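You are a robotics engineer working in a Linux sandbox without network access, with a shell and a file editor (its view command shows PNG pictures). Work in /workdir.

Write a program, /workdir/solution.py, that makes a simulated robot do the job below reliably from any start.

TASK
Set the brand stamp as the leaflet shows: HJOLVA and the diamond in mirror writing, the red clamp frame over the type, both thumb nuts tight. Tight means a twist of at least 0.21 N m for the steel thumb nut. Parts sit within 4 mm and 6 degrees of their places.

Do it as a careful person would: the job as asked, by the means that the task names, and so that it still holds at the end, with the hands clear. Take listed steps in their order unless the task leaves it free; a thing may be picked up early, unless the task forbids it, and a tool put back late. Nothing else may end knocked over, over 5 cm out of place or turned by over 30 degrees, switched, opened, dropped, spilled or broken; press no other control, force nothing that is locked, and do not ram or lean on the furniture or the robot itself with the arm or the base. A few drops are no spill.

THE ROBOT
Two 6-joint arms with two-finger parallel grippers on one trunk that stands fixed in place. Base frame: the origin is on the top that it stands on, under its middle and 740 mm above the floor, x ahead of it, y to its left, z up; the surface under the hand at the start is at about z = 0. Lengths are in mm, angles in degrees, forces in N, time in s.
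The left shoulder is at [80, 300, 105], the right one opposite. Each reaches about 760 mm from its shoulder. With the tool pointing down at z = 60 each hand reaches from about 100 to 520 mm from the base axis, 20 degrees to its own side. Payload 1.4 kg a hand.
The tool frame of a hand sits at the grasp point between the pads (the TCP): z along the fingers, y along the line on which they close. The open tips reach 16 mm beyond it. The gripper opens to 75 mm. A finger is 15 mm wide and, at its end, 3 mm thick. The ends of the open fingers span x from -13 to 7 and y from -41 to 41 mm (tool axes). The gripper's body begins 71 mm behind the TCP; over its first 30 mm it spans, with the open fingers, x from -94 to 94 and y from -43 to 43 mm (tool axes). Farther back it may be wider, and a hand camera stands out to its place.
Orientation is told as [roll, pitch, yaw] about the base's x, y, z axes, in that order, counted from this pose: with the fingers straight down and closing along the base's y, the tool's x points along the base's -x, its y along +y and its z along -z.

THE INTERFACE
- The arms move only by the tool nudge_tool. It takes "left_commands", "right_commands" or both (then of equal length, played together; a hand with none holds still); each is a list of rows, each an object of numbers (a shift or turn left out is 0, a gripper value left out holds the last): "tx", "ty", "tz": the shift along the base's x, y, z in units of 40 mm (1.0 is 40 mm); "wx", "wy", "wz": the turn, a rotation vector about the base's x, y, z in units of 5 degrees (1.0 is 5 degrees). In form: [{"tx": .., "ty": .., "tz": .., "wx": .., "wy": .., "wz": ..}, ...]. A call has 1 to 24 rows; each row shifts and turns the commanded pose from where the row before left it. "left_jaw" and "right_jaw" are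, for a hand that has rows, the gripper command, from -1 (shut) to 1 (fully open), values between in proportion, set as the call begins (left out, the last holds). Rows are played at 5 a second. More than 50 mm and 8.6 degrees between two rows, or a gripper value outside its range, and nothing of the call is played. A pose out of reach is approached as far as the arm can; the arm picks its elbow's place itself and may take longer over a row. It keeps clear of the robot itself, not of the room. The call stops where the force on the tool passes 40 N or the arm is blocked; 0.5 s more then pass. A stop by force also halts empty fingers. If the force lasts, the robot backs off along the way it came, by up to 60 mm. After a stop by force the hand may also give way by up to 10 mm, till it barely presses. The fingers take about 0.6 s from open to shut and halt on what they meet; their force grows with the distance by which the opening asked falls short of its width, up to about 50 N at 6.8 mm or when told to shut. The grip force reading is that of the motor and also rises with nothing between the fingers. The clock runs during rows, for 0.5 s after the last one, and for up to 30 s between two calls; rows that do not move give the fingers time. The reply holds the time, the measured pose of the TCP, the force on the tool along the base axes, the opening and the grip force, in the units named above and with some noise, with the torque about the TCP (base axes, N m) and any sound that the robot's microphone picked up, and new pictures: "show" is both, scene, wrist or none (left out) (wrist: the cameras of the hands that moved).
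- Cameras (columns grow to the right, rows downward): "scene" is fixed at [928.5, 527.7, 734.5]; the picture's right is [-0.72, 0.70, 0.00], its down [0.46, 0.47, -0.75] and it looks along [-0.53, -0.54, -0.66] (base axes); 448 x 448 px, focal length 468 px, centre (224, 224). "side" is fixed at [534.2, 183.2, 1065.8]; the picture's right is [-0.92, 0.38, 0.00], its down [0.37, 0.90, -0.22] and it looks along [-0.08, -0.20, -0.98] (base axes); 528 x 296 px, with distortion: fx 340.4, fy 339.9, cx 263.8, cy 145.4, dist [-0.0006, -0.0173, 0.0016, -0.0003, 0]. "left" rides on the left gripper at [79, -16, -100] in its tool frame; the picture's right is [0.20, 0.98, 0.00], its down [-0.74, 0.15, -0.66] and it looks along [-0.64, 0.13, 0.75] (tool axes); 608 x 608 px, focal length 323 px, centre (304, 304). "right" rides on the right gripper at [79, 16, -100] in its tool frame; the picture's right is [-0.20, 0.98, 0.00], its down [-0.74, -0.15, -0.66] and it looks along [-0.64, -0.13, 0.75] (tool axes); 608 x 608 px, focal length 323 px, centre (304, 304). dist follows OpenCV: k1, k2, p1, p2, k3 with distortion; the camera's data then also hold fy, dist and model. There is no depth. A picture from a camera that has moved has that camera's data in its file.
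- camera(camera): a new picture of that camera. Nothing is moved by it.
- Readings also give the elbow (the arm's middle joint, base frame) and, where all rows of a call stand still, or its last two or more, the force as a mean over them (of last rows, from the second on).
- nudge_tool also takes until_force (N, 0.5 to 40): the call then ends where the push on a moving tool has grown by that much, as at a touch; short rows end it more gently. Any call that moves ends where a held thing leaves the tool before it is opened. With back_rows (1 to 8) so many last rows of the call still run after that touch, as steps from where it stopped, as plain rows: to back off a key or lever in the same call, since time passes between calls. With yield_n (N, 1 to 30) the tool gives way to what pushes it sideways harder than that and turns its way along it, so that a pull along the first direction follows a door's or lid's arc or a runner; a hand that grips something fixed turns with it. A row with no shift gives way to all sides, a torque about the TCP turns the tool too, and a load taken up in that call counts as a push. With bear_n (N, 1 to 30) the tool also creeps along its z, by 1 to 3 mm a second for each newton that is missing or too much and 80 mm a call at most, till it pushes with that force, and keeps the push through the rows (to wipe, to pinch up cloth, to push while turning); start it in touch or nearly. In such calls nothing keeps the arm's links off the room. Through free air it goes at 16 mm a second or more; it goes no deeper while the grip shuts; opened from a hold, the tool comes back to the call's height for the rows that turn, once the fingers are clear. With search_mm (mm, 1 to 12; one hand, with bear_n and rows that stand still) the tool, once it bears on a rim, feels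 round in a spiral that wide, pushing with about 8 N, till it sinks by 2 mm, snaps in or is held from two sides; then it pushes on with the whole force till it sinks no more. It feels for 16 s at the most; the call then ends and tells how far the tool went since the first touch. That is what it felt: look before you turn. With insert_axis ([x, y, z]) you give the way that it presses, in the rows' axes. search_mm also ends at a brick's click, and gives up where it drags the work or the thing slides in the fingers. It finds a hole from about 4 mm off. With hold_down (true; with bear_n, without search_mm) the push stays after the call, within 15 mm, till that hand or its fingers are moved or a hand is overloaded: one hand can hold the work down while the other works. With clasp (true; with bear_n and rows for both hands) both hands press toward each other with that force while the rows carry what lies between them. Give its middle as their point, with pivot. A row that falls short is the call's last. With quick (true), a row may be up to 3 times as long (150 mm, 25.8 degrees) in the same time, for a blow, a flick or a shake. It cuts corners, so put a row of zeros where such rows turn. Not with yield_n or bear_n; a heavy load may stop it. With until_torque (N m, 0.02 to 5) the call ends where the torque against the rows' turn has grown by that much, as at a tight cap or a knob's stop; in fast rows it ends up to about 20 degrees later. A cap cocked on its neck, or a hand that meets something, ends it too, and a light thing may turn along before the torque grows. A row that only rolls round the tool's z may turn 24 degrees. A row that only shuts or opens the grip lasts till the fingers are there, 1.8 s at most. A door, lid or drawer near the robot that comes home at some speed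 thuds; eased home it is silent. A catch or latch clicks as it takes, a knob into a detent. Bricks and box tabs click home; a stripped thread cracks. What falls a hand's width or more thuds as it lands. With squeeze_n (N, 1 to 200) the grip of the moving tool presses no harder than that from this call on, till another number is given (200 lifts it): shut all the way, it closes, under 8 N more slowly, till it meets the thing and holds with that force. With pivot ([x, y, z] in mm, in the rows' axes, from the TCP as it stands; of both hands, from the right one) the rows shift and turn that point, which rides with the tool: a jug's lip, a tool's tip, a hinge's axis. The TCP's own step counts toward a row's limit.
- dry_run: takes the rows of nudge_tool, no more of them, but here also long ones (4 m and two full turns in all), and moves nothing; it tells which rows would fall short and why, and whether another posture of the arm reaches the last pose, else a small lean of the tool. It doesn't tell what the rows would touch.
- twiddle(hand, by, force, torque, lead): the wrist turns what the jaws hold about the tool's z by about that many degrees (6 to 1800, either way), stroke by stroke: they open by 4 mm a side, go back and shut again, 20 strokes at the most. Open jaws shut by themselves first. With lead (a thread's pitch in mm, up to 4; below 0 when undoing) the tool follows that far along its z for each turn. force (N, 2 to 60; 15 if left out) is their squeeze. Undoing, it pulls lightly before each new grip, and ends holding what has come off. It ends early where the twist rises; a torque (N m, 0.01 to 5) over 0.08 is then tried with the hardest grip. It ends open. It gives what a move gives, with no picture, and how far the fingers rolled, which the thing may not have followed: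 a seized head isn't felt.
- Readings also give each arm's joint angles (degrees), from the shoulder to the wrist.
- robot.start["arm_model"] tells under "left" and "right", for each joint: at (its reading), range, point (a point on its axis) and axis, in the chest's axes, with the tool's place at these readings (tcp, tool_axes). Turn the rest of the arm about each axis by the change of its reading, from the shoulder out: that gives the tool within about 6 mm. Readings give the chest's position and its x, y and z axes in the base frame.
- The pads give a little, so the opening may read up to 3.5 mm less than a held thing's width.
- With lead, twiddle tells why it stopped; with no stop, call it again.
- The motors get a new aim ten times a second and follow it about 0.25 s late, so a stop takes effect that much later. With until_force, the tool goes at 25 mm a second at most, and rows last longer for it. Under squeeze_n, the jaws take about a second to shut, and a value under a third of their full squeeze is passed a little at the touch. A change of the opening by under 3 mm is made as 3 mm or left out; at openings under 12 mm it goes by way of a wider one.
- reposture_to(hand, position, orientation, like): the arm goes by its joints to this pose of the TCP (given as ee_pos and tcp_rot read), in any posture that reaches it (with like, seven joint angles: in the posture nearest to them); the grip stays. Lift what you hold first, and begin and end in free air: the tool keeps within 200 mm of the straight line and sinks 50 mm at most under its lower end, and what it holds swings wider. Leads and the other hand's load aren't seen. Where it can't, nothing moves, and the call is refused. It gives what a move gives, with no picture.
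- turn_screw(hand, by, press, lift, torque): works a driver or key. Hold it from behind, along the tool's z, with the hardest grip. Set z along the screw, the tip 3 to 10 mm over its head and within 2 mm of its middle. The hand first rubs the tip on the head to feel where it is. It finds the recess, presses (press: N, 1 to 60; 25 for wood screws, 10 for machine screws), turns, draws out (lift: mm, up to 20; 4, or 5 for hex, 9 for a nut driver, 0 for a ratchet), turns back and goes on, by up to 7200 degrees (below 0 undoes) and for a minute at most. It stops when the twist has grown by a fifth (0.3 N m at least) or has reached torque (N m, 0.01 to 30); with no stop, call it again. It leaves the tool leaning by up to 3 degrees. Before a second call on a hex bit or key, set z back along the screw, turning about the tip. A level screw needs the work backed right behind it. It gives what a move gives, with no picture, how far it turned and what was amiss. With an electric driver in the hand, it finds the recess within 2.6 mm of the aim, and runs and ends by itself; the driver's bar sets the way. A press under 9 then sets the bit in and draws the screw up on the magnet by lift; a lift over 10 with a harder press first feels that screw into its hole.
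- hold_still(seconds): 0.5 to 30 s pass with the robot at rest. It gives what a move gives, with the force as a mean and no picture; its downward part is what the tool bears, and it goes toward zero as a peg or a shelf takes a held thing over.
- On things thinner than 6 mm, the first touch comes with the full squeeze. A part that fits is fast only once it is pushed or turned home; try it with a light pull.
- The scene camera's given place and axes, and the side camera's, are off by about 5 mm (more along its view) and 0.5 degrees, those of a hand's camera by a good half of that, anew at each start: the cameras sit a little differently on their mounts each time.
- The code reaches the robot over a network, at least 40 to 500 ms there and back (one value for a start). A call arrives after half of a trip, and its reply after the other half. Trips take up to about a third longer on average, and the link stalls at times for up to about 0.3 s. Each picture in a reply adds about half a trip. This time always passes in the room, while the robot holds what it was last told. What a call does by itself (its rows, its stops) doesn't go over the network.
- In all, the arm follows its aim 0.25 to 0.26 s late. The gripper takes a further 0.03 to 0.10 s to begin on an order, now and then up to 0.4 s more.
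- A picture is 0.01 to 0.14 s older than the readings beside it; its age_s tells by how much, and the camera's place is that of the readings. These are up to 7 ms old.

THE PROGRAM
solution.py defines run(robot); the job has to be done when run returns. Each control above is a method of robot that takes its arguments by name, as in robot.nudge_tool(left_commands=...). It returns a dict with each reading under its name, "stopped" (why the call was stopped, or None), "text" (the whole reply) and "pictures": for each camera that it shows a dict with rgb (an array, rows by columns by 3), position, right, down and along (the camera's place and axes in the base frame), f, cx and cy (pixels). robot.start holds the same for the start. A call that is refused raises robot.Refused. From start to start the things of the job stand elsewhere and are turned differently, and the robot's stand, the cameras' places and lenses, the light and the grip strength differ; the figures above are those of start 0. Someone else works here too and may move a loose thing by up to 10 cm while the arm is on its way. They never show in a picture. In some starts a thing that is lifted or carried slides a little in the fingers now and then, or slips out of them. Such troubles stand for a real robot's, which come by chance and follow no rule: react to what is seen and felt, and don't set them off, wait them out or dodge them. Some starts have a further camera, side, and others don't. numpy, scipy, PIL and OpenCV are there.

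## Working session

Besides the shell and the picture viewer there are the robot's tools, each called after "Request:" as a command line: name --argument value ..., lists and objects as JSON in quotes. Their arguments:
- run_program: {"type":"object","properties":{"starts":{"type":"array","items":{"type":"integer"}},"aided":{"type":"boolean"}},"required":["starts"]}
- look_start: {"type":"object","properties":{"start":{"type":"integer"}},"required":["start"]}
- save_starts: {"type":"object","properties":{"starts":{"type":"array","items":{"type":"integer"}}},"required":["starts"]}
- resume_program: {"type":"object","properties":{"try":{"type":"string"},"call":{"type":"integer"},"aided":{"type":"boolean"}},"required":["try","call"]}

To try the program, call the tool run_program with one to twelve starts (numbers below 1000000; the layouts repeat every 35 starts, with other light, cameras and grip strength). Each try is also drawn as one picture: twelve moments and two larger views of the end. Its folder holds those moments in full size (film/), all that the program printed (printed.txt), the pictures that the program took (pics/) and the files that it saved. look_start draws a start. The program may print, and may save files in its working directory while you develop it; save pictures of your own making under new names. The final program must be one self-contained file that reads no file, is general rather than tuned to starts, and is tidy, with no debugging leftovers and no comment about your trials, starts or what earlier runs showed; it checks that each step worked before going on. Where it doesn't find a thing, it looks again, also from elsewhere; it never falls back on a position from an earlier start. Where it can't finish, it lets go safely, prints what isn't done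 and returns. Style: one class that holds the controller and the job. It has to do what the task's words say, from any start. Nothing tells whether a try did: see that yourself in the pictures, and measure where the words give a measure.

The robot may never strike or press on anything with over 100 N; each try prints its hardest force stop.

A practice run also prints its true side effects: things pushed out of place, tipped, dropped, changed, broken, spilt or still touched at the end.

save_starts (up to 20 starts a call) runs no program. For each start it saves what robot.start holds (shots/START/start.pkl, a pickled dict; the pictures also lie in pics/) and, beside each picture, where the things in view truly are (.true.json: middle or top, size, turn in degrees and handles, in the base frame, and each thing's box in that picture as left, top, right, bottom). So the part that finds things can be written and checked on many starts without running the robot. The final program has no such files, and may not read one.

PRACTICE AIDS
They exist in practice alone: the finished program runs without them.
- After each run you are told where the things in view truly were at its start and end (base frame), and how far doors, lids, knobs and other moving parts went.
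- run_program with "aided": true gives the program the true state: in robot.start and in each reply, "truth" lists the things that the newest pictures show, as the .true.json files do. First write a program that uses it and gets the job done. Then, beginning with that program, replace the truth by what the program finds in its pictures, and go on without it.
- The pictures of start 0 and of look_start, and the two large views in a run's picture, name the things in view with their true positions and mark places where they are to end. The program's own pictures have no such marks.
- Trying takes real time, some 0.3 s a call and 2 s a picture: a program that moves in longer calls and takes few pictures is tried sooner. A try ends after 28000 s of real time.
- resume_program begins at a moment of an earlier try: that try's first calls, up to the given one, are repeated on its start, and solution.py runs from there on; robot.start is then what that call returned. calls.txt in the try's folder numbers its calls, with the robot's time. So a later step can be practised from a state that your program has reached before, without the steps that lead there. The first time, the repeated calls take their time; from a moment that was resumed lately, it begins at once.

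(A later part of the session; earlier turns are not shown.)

```bash
cd /workdir && ls && wc -l src/*.py && ls runs | tail -30
```

```text
all.pkl
base.py
build.py
cams.pkl
chasefits.pkl
ck.py
crop.py
data.py
e1.py
e2.py
e3.py
e4.py
e5.py
e6.py
e7.py
e8.py
ed.py
fit.py
hand.pkl
jbase.py
jlib.py
kin.py
lib.py
m.py
mont.py
o1.txt
o2.txt
p1.py
p10.py
p11.py
p12.py
p13.py
p14.py
p15.py
p16.py
p17.py
p18.py
p19.py
p2.py
p20.py
p21.py
p3.py
p4.py
p5.py
p6.py
p7.py
p8.py
p9.py
pics
pl.py
prep.py
prep2.py
runs
s.py
shots
solution.py
src
src_v1
src_v2
src_v3
src_v4
src_v5
src_v6
src_v7
start0
t1.py
t10.py
t11.py
t12.py
t13.py
t14.py
t15.py
t16.py
t16b.py
t2.py
t20.py
t21.py
t22.py
t23.py
t24.py
t25.py
t26.py
t3.py
t30.py
t31.py
t32.py
t33.py
t34.py
t35.py
t36.py
t37.py
t38.py
t39.py
t4.py
t40.py
t41.py
t42.py
t43.py
t44.py
t45.py
t46.py
t47.py
t48.py
t49.py
t5.py
t50.py
t51.py
t52.py
t53.py
t54.py
t55.py
t56.py
t57.py
t58.py
t59.py
t6.py
t60.py
t61.py
t62.py
t63.py
t64.py
t65.py
t66.py
t67.py
t68.py
t7.py
t70.py
t71.py
t72.py
t73.py
t74.py
t8.py
t9.py
tab.py
types.pkl
v
vis.py
x1.py
x2.py
x3.py
x4.py
xr.py
    76 src/a_math.py
   104 src/b_arm.py
   254 src/c_shapes.py
   327 src/d_find.py
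   245 src/e_room.py
  1368 src/f_job.py
    37 src/g_dbg.py
  2411 total
025_start16
025_start30
025_start33
025_start4
025_start9
026_start35
026_start36
026_start37
026_start38
026_start39
026_start40
026_start42
026_start43
026_start51
026_start53
026_start58
026_start67
027_start102
027_start53
027_start58
027_start67
027_start88
027_start93
028_start44
028_start45
028_start46
028_start48
028_start49
028_start65
028_start68
```

```bash
cd /workdir && cat src/f_job.py
```

```text
# ---------------------------------------------------------------- the job
LOOSE = ["chase", *WIDTH, "frame", *NUTS]
RELEASE = {"frame": 68, **dict.fromkeys(NUTS, 37)}       # the opening that lets a fitted part go
TWIST = .34                                              # N m that a nut has to bear, with a margin over the task's
DRAG_STEP = 20
Sighting = namedtuple("Sighting", "side joints pose weight spot quality")


class Typesetter:
    """Drives both arms, keeps a map of the parts and sets the stamp. A step that fails raises RuntimeError."""

    def __init__(self, robot):
        self.robot, self.reply = robot, robot.start
        self.calibration = {side: CALIBRATION.copy() for side in SIDE}
        self.aim, self.goal, self.trail, self.first = {}, {}, {}, {}
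        self.parking, self.working = {}, None
        self.held, self.in_hand = None, None      # the part in the working hand, and its pose in the tool's frame
        self.spots, self.guesses = [], []         # every place (x, y, yaw) where a part has been seen standing
        self.spot = {}                            # for each part on the table, which of these it stands at
        self.seated = {}                          # for each part in the stamp, its pose on the chase
        self.astray = {}                          # for each part that neither stands nor sits right, its pose
        self.last_at, self.glimpsed = {}, {}      # where parts that are off the map were last, and where they seemed to be
        self.confirmed = None                     # the part that a look from a good viewpoint has just found in its place
        self.hand_checked = False                 # whether the newest picture has shown how the held part sits
        self.regrip = False                       # whether the held part has to be stood on the table and taken anew
        self.in_doubt = False                     # whether the parts in the stamp have to be looked over
        self.misses = dict.fromkeys(LOOSE, 0)     # how often fitting each part has failed
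        self.lane = []                            # boxes round the room that has to stay free for the next move
        self.relays, self.stud = dict.fromkeys(LOOSE, 0), {}
        self.sightings, self.covariance = [], np.diag(np.tile(CALIBRATION_SD, 2) ** 2)
        self.leaflet, self.surveyed, self.snapshots, self.view = None, False, [], None
        self.tight = set()
        self.target, self.failures = None, []     # the arm and tool pose last aimed for, and those that went wrong

    # ------------------------------------------------------------ moving an arm
    def reading(self, side):
        rotation = Rotation.from_euler("xyz", self.reply[side + "_tcp_rot"], degrees=True).as_matrix()
        return inverse(side, pose_of(rotation @ DOWN[:3, :3], self.reply[side + "_ee_pos"]))

    def joints(self, side):
        q = self.reading(side)
        return q + BEND * own_weight(side, q) - PLAY * np.tanh((self.aim.get(side, q) - q) / .3)

    def tool(self, side):
        return true_tool(side, self.joints(side), self.calibration[side])

    def mount(self, side):
        return true_mount(side, self.calibration[side])

    def joints_for(self, side, tool):
        return inverse(side, inv(foot_error(side, self.calibration[side])) @ tool) - self.calibration[side][:6]

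    def opening(self, side):
        return self.reply[side + "_width"]

    def restate_aim(self, side):
        """Gives the motors their aim outright, as rows only shift it and their small errors add up."""
        tool = forward(side, self.aim[side])
        angles = Rotation.from_matrix(tool[:3, :3] @ DOWN[:3, :3].T).as_euler("xyz", degrees=True)
        with suppress(self.robot.Refused):
            self.reply = self.robot.reposture_to(hand=side, position=tool[:3, 3].tolist(), orientation=angles.tolist(),
                                                 like=list(self.reply[side + "_joint angles"]))

    def take_over(self, side):
        """Makes the pose where the arm stands its aim."""
        q = self.reading(side)
        self.goal[side], self.trail[side] = self.joints(side), np.zeros(6)
        self.aim[side] = np.clip(q - DROOP * own_weight(side, q), LOW + 1, HIGH - 1)
        self.restate_aim(side)

    def play(self, side, aims, opening=None, show="none", **options):
        """Sends the motors through a list of joint aims."""
        aims = np.vstack([self.aim[side], aims])
        tools = forward(side, aims)
        steps = untwist(inv(tools[:-1]) @ tools[1:])
        counts = np.maximum(norm(steps[:, :3]) / 45, norm(steps[:, 3:]) / 8.2).astype(int) + 1
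        aims = np.vstack([aims[0]] + [np.linspace(a, b, n + 1)[1:] for a, b, n in zip(aims, aims[1:], counts)])
        rows = rows_through(forward(side, aims))
        if opening is not None:
            options[side + "_jaw"] = float(np.clip(opening / 37.5 - 1, -1, 1))
        for i in range(0, len(rows), 24):
            options[side + "_commands"] = rows[i:i + 24]
            self.reply = self.robot.nudge_tool(show=show if i + 24 >= len(rows) else "none", **options)
            self.aim[side] = aims[min(i + 24, len(rows))]
            if reason := self.reply["stopped"]:
                self.take_over(side)
                raise RuntimeError(f"the {side} arm was stopped: {reason}")

    def wait(self, side, rows=1, **options):
        self.play(side, [self.aim[side]] * rows, **options)

    def aim_for(self, side, q, trail, force=(0, 0, 0)):
        """The aim that brings the joints to q against gravity and friction, and pushes with a force."""
        weight = own_weight(side, q)
        load = 1.7 * (self.held is not None and self.held not in NUTS)
        return (q - (BEND + DROOP) * weight + trail * (FRICTION + PLAY + FRICTION_BY_LOAD * np.abs(weight))
                + aim_for_force(side, q, np.add(force, [0, 0, load])))

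    def glide(self, side, path, force=(0, 0, 0), **options):
        if leeway(path).min() < -2:
            raise RuntimeError(f"the {side} arm does not reach that far")
        trails = []
        for step in np.diff(np.vstack([self.goal[side], path]), axis=0):
            self.trail[side] = np.clip(self.trail[side] + step / .15, -1, 1)
            trails.append(self.trail[side])
        aims = self.aim_for(side, path, np.array(trails), force)
        self.goal[side] = path[-1]
        self.play(side, np.vstack([aims, aims[-1]]), **options)

    def line(self, side, tool, step=7., **options):
        start = true_tool(side, self.goal[side], self.calibration[side])
        way = untwist(inv(start) @ tool)
        count = int(max(norm(way[:3]), 3 * norm(way[3:])) / step) + 1
        self.glide(side, self.joints_for(side, between(start, tool, count)), **options)

    def push(self, side, force):
        self.glide(side, self.goal[side][None], force=force)

    def swing(self, side, waypoints, **options):
        path = [self.goal[side][None]]
        for q in waypoints:
            start = path[-1][-1]
            tools = forward(side, np.linspace(start, q, 21))
            steps = untwist(inv(tools[:-1]) @ tools[1:]) * 20
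            t = np.linspace(0, 1, int(max(norm(steps[:, :3]).max() / 30, norm(steps[:, 3:]).max() / 6)) + 3)[1:, None]
            path.append(start + (t - .3 * np.sin(2 * np.pi * t) / (2 * np.pi)) * (q - start))
        self.glide(side, np.vstack(path[1:]), **options)
        if np.abs(self.joints(side) - self.goal[side]).max() > 6:
            self.take_over(side)
            raise RuntimeError(f"the {side} arm did not arrive")

    def settle(self, side, tolerance=.8, tries=7):
        """Creeps against the joints' friction until the tool is where it should be."""
        for _ in range(tries):
            wanted, tool = true_tool(side, self.goal[side], self.calibration[side]), self.tool(side)
            miss = (tool - wanted)[:3, 3] * [1, 1, .5]
            if norm(miss) < tolerance and norm(untwist(tool @ inv(wanted))[3:]) < tolerance:
                return
            error = self.goal[side] - self.joints(side)
            way, off = np.sign(error), np.abs(error) > [.08, .2, .2, .15, .2, .3]
            expected = self.aim_for(side, self.goal[side], way)
            further = way * np.maximum(way * self.aim[side] + np.clip(.7 * np.abs(error), .12, 3), way * expected - .4)
            aim = np.where(way == np.sign(self.aim[side] - self.reading(side)), further, expected - .15 * way)
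            self.trail[side] = np.where(off, way, self.trail[side])
            self.play(side, [np.where(off, aim, self.aim[side])] * 3)

    def wiggle(self, side, sideways, down, axes=np.eye(2, 3)):
        """Pushes down and, in turn, toward all sides."""
        aim = self.aim_for(side, self.goal[side], self.trail[side] * [0, 1, 1, 0, 0, 0], [0, 0, -down])
        circle = sideways * np.array(arc(0, 0, 1, 1, 0, 720, 22)) @ axes
        self.play(side, [aim + aim_for_force(side, self.goal[side], force) for force in circle] + [aim])

    # ------------------------------------------------------------ finding a way
    def sag(self):
        """How far the held part's free end may hang lower than its pose says."""
        return 70 * (self.held == "frame" and by_its_end(inv(self.in_hand)))

    def balls(self, side, opening):
        balls = [hand_balls(side, opening)]
        if self.held and side == self.working:
            part = part_balls(self.held)
            droop = np.abs(part[:, :1] - inv(self.in_hand)[0, 3]) / (2 * FRAME_END) * [0, 0, 1, 0]
            balls += [placed(self.in_hand, part - sag * droop) for sag in {0, self.sag()}]
        return np.vstack(balls)

    def raised(self, side, tool, height):
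        """A tool pose that much higher: straight above it, or drawn back as far as the arm needs to reach it."""
        back = unit([60, 300 * SIDE[side]] - tool[:2, 3]) * height
        ways = shift(*np.outer(back, [0, .3, .6, .9, 1.2]), height) @ tool
        return ways[np.minimum(leeway(self.joints_for(side, ways)), 2).argmax()]

    def other_arm(self, side):
        other = next(s for s in SIDE if s != side)
        balls = arm_balls(other, self.parking.get(other, self.goal[other]), self.calibration[other], hand_balls(other, 14))
        return np.vstack([balls, *[(60, 300 * SIDE[other], z, 55) for z in (20, 90)]])

    def room(self, side, without=()):
        boxes = [box for name in [*self.spot, *self.seated, *self.astray] if name not in without
                 for box in solids(name, self.pose(name), 0 if name == "chase" or name in self.seated else 3)]
        return Room(boxes, self.leaflet, self.other_arm(side), 0 if self.surveyed else 45)

    def travel(self, side, goal, opening=None):
        if leeway(goal) < -2:
            raise RuntimeError(f"the {side} arm does not reach that far")
        if self.working not in (None, side):
            self.park()
        self.working = side
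        hand = self.balls(side, max(opening or 0, self.opening(side)))
        waypoints = route(side, self.goal[side], goal, self.calibration[side], hand, self.room(side))
        if waypoints is None:
            raise RuntimeError(f"there is no clear way for the {side} arm")
        self.swing(side, waypoints, opening=opening)
        self.restate_aim(side)

    def approach(self, side, tool, height=HOVER, opening=None):
        """Takes the hand to a pose above a tool pose, and makes sure that the robot lets it go down from there."""
        self.target = side, tool
        self.travel(side, self.joints_for(side, self.raised(side, above(tool, height), self.sag())), opening)
        aims = [self.aim[side], self.aim_for(side, self.joints_for(side, tool), 0)]
        if "body" in self.robot.dry_run(**{side + "_commands": rows_through(forward(side, aims))})["text"]:
            raise RuntimeError(f"the {side} hand would come too close to the robot")

    def park(self):
        if self.working:
            self.travel(self.working, self.parking[self.working], 14)
        self.working = None

    def strain(self, side, tools):
        """How awkward it is for an arm to come down to each tool pose; infinite out of reach."""
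        q = self.joints_for(side, np.stack([tools, above(tools)]))
        room = leeway(q).min(0)
        return np.where(room > 3, 20 / np.maximum(room, 1) + (np.nan_to_num(q[0, ..., 4]) / 35) ** 2, np.inf)

    def effort(self, side, tools, opening, room):
        """The strain, with a cost for tight room on top."""
        cost, opening = self.strain(side, tools), np.broadcast_to(opening, len(tools))
        for arm, failed in self.failures:
            apart = untwist(inv(failed) @ tools)
            cost += 5 * (arm == side) * ((norm(apart[:, :3]) < 30) & (norm(apart[:, 3:]) < 26))
        for width in np.unique(opening):
            i = np.nonzero(np.isfinite(cost) & (opening == width))[0]
            for height in (0, 20, HOVER):
                q, hand = self.joints_for(side, above(tools[i], height)), hand_balls(side, width)
                gap = np.minimum(clearance(arm_balls(side, q, self.calibration[side], hand), room), own_clearance(side, q, hand))
                cost[i] += np.where(gap > 0, np.maximum(8 - gap, 0) / 6, np.inf)
                i = i[gap > 0]
        return cost

    # ------------------------------------------------------------ the map
    def pose(self, name):
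        if name in self.seated:
            return self.pose("chase") @ self.seated[name]
        return self.astray[name] if name in self.astray else planar(*self.spots[self.spot[name]])

    def forget(self, name):
        """Takes a part off the map. The chase, which others rest on, keeps a place that has yet to be confirmed."""
        pose = self.pose(name)
        self.last_at[name] = pose[:2, 3]
        for places in (self.spot, self.seated, self.astray, self.glimpsed):
            places.pop(name, None)
        if name == "chase":
            self.enter(name, pose)

    def enter(self, name, pose):
        """Gives a part a new place on the table, where no other part can stand."""
        for other in list(self.spot):
            if other not in BARS and name not in BARS and norm((self.pose(other) - pose)[:2, 3]) < 17:
                self.forget(other)
        self.astray.pop(name, None)
        self.spot[name] = len(self.spots)
        self.spots.append(np.array([pose[0, 3], pose[1, 3], yaw_of(pose)]))
        self.guesses.append(self.spots[-1])

    def misfits(self, sightings, state):
        calibration, spots = dict(zip(SIDE, state[:34].reshape(2, -1))), state[34:].reshape(-1, 3)
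        sides, q, seen, weights, spot, _ = (np.array(column) for column in zip(*sightings))
        for side in set(sides):
            i = sides == side
            seen[i] = true_tool(side, q[i], calibration[side]) @ true_mount(side, calibration[side]) @ seen[i]
        return (weights @ untwist(inv(seen) @ planar(*spots[spot].T))[..., None])[..., 0]

    def linearise(self, sightings, state):
        misfits = self.misfits(sightings, state)
        slopes = np.zeros(misfits.shape + state.shape)
< truncated lines 265-1071 >
....press_home(side, chase, RIM + 3.5, name)
        self.seated[name] = goal
        self.let_go(side, RELEASE[name])

    def fit_nut(self, side, name, goal):
        """Feels the tip of the stud with the nut's rim, then lowers the nut until it has sunk below that height."""
        chase = self.hover(side, goal, HOVER)

        def lower(aside, depth, drift):
            """Lowers the nut from above a point beside the stud. Returns how far it has strayed on the way."""
            tool = chase @ goal @ inv(self.in_hand) @ shift(*aside)
            self.line(side, shift(*-drift, 9) @ tool, 4)
            self.settle(side, .7)
            self.say("  hover", untwist(self.held_on(side, chase)))  #dbg
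            self.line(side, shift(*-drift, STUD_TOP - THREAD_START - depth) @ tool, 1.5)
            self.say("  land ", untwist(self.held_on(side, chase)))  #dbg
            strayed = (self.tool(side) - tool)[:2, 3]
            self.push(side, [0, 0, -2])
            self.say("  touch", untwist(self.held_on(side, chase)))  #dbg
            return np.clip(drift + .7 * strayed, -3, 3)

        self.line(side, chase @ shift(z=15) @ goal @ inv(self.in_hand))
        drift = lower((0, 8.5 * SIDE[side]), 3, np.zeros(2))
        miss = STUD_TOP - self.held_on(side, chase)[2, 3]
        if abs(miss) > 6:
            raise RuntimeError(f"the {name} has missed its stud")
        ray, up = unit(self.in_hand[:3, 3] - self.mount(side)[:3, 3]), self.tool(side)[2, :3]
        doubt = ray * (ray @ up) + .25 * up                   # a picture tells least along its line of sight
        self.in_hand = shift(*doubt * miss / (doubt @ up)) @ self.in_hand
        self.line(side, shift(z=6) @ self.tool(side), 3)
        for aside in [(0, 0), (0, 0), *arc(0, 0, 1.8, 1.8, 0, 270, 4), *arc(0, 0, 3.4, 3.4, 45, 345, 6)]:
            drift = lower(aside, 5, drift)
            for sideways in (1.4, 2.3, None):
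                x, y, z = (self.held_on(side, chase) - goal)[:3, 3]
                if z < 2 and np.hypot(x, y) < 4.5:
                    self.seated[name] = shift(*goal[:3, 3])
                    self.let_go(side, RELEASE[name])
                    return
                if sideways:
                    self.wiggle(side, sideways, 2.5)
                    self.say("  wiggled", untwist(self.held_on(side, chase)))  #dbg
        raise RuntimeError(f"the {name} does not go onto its stud")

    def sits_right(self, name, pose):
        """Whether a part of the stamp, at the pose that the newest picture shows, is in its place."""
        place = self.chase_near(self.seated[name][:3, 3]) @ self.seated[name]
        miss = untwist(inv(place) @ pose)
        ray = unit(SHAPE[name].middle - app(inv(place), self.camera()[:3, 3]))
        self.say("  seat", name, miss, "ray %.1f" % (miss[:3] @ ray))  #dbg
        miss[:3] -= ray * np.clip(miss[2] / ray[2], -1.5, 5)
        right = np.all(np.abs(miss) < [9 if name in WIDTH else 3.5, 3.5, 2.5, 5, 5, 5])
        if right and name in WIDTH:
            self.seated[name][0, 3] += miss[0] * self.seated[name][0, 0]
        return right

    def misplaced(self, names):
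        """Those of some parts of the stamp that are not seen to sit right, each with its pose if it is seen at all."""
        self.look(self.working)
        doubts, used = dict.fromkeys(names), [(self.working, self.view.joints)]
        while True:
            for name in list(doubts):
                if fit := self.follow(name):
                    doubts[name] = self.camera() @ fit.pose
                    if self.sits_right(name, doubts[name]):
                        del doubts[name]
            if not doubts or len(used) > 2 + len(names) // 3:
                return doubts
            points = np.vstack([app(self.pose(name), SHAPE[name].middle + SHAPE[name].half * CUBE) for name in list(doubts)[:3]])
            self.look_at(points, np.ones(len(points)), used)

    def check_seats(self, names):
        """Makes sure that parts sit right. Where one does not, those that came after it have to come out again, too."""
        doubts = self.misplaced(names)
        self.in_doubt = False
        if not doubts:
            return
        first = min(doubts, key=LOOSE.index)
        for name in [name for name in LOOSE[LOOSE.index(first):] if name in self.seated]:
            pose = doubts.get(name, self.pose(name))
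            self.forget(name)
            if pose is not None:
                self.astray[name] = pose
        raise RuntimeError(f"the {first} does not sit right")

    def caught_by_stud(self, name):
        """Whether a nut has fallen onto a free stud. The thread holds it there, so it counts as put on."""
        pose = inv(self.pose("chase")) @ self.pose(name)
        stud = STUD * np.sign(pose[0, 3])
        if pose[2, 2] < .98 or norm(pose[:2, 3] - [stud, 0]) > 8 or any(self.stud[nut] == stud for nut in NUTS if nut in self.seated):
            return False
        self.forget(name)
        self.seated[name], self.stud = shift(stud, 0, THREAD_START), {nut: stud if nut == name else -stud for nut in NUTS}
        return True

    def put_right(self, name):
        """One move toward having all other parts on the map and standing on the table. Returns whether they are."""
        self.search(LOOSE)
        for other in [other for other in reversed(LOOSE) if other in self.astray]:
            if other in NUTS and "frame" in self.seated and self.caught_by_stud(other):
                return False
            if other != name and self.grip_options(other):
                self.fetch(other)
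                return False
        return True

    def bring(self, name):
        """One move of a part toward its place in the stamp. Returns whether it is there."""
        if name in self.seated:
            return True
        if self.held != name and not (self.put_right(name) and (name not in WIDTH or self.draw_part(name))):
            return False
        goal = self.fetch(name, self.fitting_effort)
        if goal is None:
            return False
        side, self.lane = self.working, []
        self.say("FIT", name)  #dbg
        try:
            (self.fit_type if name in WIDTH else self.fit_nut if name in NUTS else self.fit_frame)(side, name, goal)
        except RuntimeError:
            self.misses[name] += 1
            self.regrip = self.misses[name] % 2 == 0 or not self.hand_checked
            self.in_doubt |= self.misses[name] % 2 == 0
            raise
        self.in_doubt = True
        self.check_seats(list(self.seated) if name == "frame" else [name])
        return True

    def set_up_to(self, name):
        """One move toward having a part, and all that go before it, in the stamp. Returns whether they are."""
        if self.in_doubt and self.seated and not self.held and not set(self.seated) & set(NUTS):
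            self.inspect("chase")
            self.check_seats(list(self.seated))
        first = next(other for other in LOOSE[1:] if other not in self.seated or other == name)
        return self.bring(first) and first == name and (name not in NUTS or self.tighten(name))

    # ------------------------------------------------------------ turning the nuts
    def choose_stroke(self, name):
        """The arm, its lean and the angles between which it can turn a nut farthest."""
        angles, options = np.arange(0, 720, 8), []
        for side in SIDE:
            for lean in LEANS[2:]:
                tools = [self.pose("chase") @ shift(self.stud[name], 0, z + 2) @ grip_pose(name, angles, lean) for z in (NUT_HOME, THREAD_START)]
                cost = sum(self.effort(side, t, RELEASE[name], self.room(side, [name])) for t in tools)
                cost[1:][~(np.abs(np.diff(self.joints_for(side, tools[0]), axis=0)).max(1) < 25)] = np.inf
                for count in range(4, 24):
                    sums = np.lib.stride_tricks.sliding_window_view(cost, count).mean(1)
                    i = sums.argmin()
                    options.append((sums[i] + (lean / 14) ** 2 + 300 / count, side, lean, angles[i + count - 1], angles[i]))
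        cost, *choice = min(options)
        if np.isinf(cost):
            raise LookupError(f"the {name} cannot be turned from here")
        self.say("STROKE", name, "%.1f" % cost, choice)  #dbg
        return choice

    def grip_nut(self, side, name, squeeze):
        self.wait(side, 4, opening=0, squeeze_n=squeeze)
        if abs(self.opening(side) - 27.3) > 2.5:
            raise RuntimeError(f"the fingers did not get hold of the {name}")

    def twist_on(self, side, point):
        """The torque with which an upright axis through a point resists a clockwise turn of the hand."""
        lever = (self.tool(side)[:3, 3] - point) / 1000
        return self.reply[side + "_ft_torque"][2] + np.cross(lever, self.reply[side + "_ft_force"])[2]

    def pull_tight(self, side, name, joints_at, angle):
        """Turns a nut on in steps so small that the twist cannot overshoot. Returns whether it has come tight."""
        self.glide(side, joints_at(angle - np.arange(2, 9, 2)))
        self.wait(side, 3)
        axis, turned, twist_now = self.pose(name)[:3, 3], 8, 0
        friction = self.twist_on(side, axis)
        self.grip_nut(side, name, 200)
        while turned < 60 and (turned < 25 or twist_now > .08):
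            turned += max((TWIST - twist_now) / STIFFNESS[5], .6)
            self.glide(side, joints_at([angle - turned] * 2), force=[0, 0, -1])
            twist_now = self.twist_on(side, axis) - friction
            self.say("  twist %.1f %.2f (%.2f)" % (turned, twist_now, friction))  #dbg
            if twist_now > TWIST:
                return True
        return False

    def tighten(self, name):
        """Runs a nut down stroke by stroke, with a light grip, and then pulls it tight."""
        side, lean, start, end = self.choose_stroke(name)
        angles, stud = np.linspace(start, end, int((start - end) / 7.9) + 1), self.stud[name]
        self.approach(side, self.pose(name) @ grip_pose(name, start, lean), 35, RELEASE[name])
        self.look(side)
        chase, resists = self.chase_near([stud, 0, NUT_HOME]), False

        def tool_at(angle):
            return chase @ shift(stud, 0, self.seated[name][2, 3] + 2) @ grip_pose(name, np.asarray(angle), lean)

        def joints_at(angle):
            return self.joints_for(side, tool_at(angle))

        self.line(side, above(tool_at(start), 14))
        self.settle(side, 1.2, 3)
        self.line(side, tool_at(start), 4)
        for count in range(int(3600 / (start - end)) + 4):
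            if count % 4 == 3:
                self.restate_aim(side)
            self.settle(side, 1.5, 3)
            if resists:
                if self.pull_tight(side, name, joints_at, start):
                    break
                resists = False
            else:
                self.grip_nut(side, name, 25)
                try:
                    self.glide(side, joints_at(angles[1:]), force=[0, 0, -2 if count < 2 else -1], until_torque=.16)
                    resists = self.twist_on(side, self.pose(name)[:3, 3]) > .2
                except RuntimeError as stop:
                    self.say("  STOP", stop)  #dbg
                    resists = True
                self.say("  stroke", count, self.reply[side + "_ft_torque"], untwist(inv(tool_at(end)) @ self.tool(side)))  #dbg
            reached = norm(joints_at(angles) - self.goal[side]).argmin()
            self.seated[name][2, 3] = max(self.seated[name][2, 3] - PITCH * (start - angles[reached]) / 360, NUT_HOME)
            self.wait(side, 1, opening=RELEASE[name])
            self.glide(side, joints_at(angles[reached::-1]))
        else:
            raise RuntimeError(f"the {name} does not come tight")
        self.let_go(side, RELEASE[name])
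        run_down = self.seated[name][2, 3] < NUT_HOME + .8
        self.seated[name][2, 3] = NUT_HOME
        if self.misplaced([name]) and not run_down:
            raise RuntimeError(f"the {name} has jammed above the frame")
        self.tight.add(name)
        return True

    # ------------------------------------------------------------ the whole job
    def recover(self):
        """After a step has failed: frees the hand and lifts it, with its part if it still holds one."""
        side = self.working
        if side is None:
            return
        self.wait(side, 2)
        if self.held and self.opening(side) < 15:
            self.last_at[self.held], self.held, self.in_doubt = self.tool(side)[:2, 3], None, True
        if not self.held and self.tool(side)[2, 3] < 70:
            self.wait(side, 3, opening=min(self.opening(side) + 10, 75))
        self.rise(side)

    def persist(self, step, name=None):
        """Repeats a step until it reports success, by other ways where one has failed."""
        failed = False
        for _ in range(30):
            self.target = None
            self.checkpoint(name)  #dbg
            try:
                if failed:
                    self.recover()
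                if step(name):
                    return
                failed = False
            except (RuntimeError, self.robot.Refused) as trouble:
                print(f"Trying again: {trouble}.")
                self.say("TROUBLE", trouble)  #dbg
                self.failures += [self.target] if self.target else []
                failed = True
        raise LookupError(f"the {name or 'last step'} has failed too often")

    def clear_hands(self, _):
        self.recover()
        if self.held:
            self.put_down()
        self.park()
        return True

    def assemble(self):
        for side in SIDE:
            self.first[side] = self.joints(side), np.array(self.reply[side + "_ee_pos"])
            self.take_over(side)
        self.persist(self.survey, "survey")
        self.persist(self.draw_chase, "chase")
        for name in WIDTH:
            self.persist(self.set_up_to, name)
        for name in NUTS:
            self.persist(self.draw_part, name)
        self.persist(self.set_up_to, "frame")
        self.search(NUTS)
        along = [(inv(self.pose("chase")) @ self.pose(name))[0, 3] for name in NUTS]
        self.stud = dict(zip(NUTS, (-STUD, STUD) if along[0] < along[1] else (STUD, -STUD)))
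        for name in NUTS:
            self.persist(self.set_up_to, name)

    def set_stamp(self):
        for work in (self.assemble, lambda: self.persist(self.clear_hands)):
            try:
                work()
            except (LookupError, RuntimeError, self.robot.Refused) as trouble:
                print(f"Giving up: {trouble}.")
        self.audit()  #dbg
        left = [f"the {name} is not set" for name in LOOSE[1:] if name not in self.seated]
        left += [f"the {name} is not tight" for name in NUTS if name in self.seated and name not in self.tight]
        print(f"Not done: {', '.join(left)}." if left else "The stamp is set.")


def run(robot):
    Typesetter(robot).set_stamp()
```

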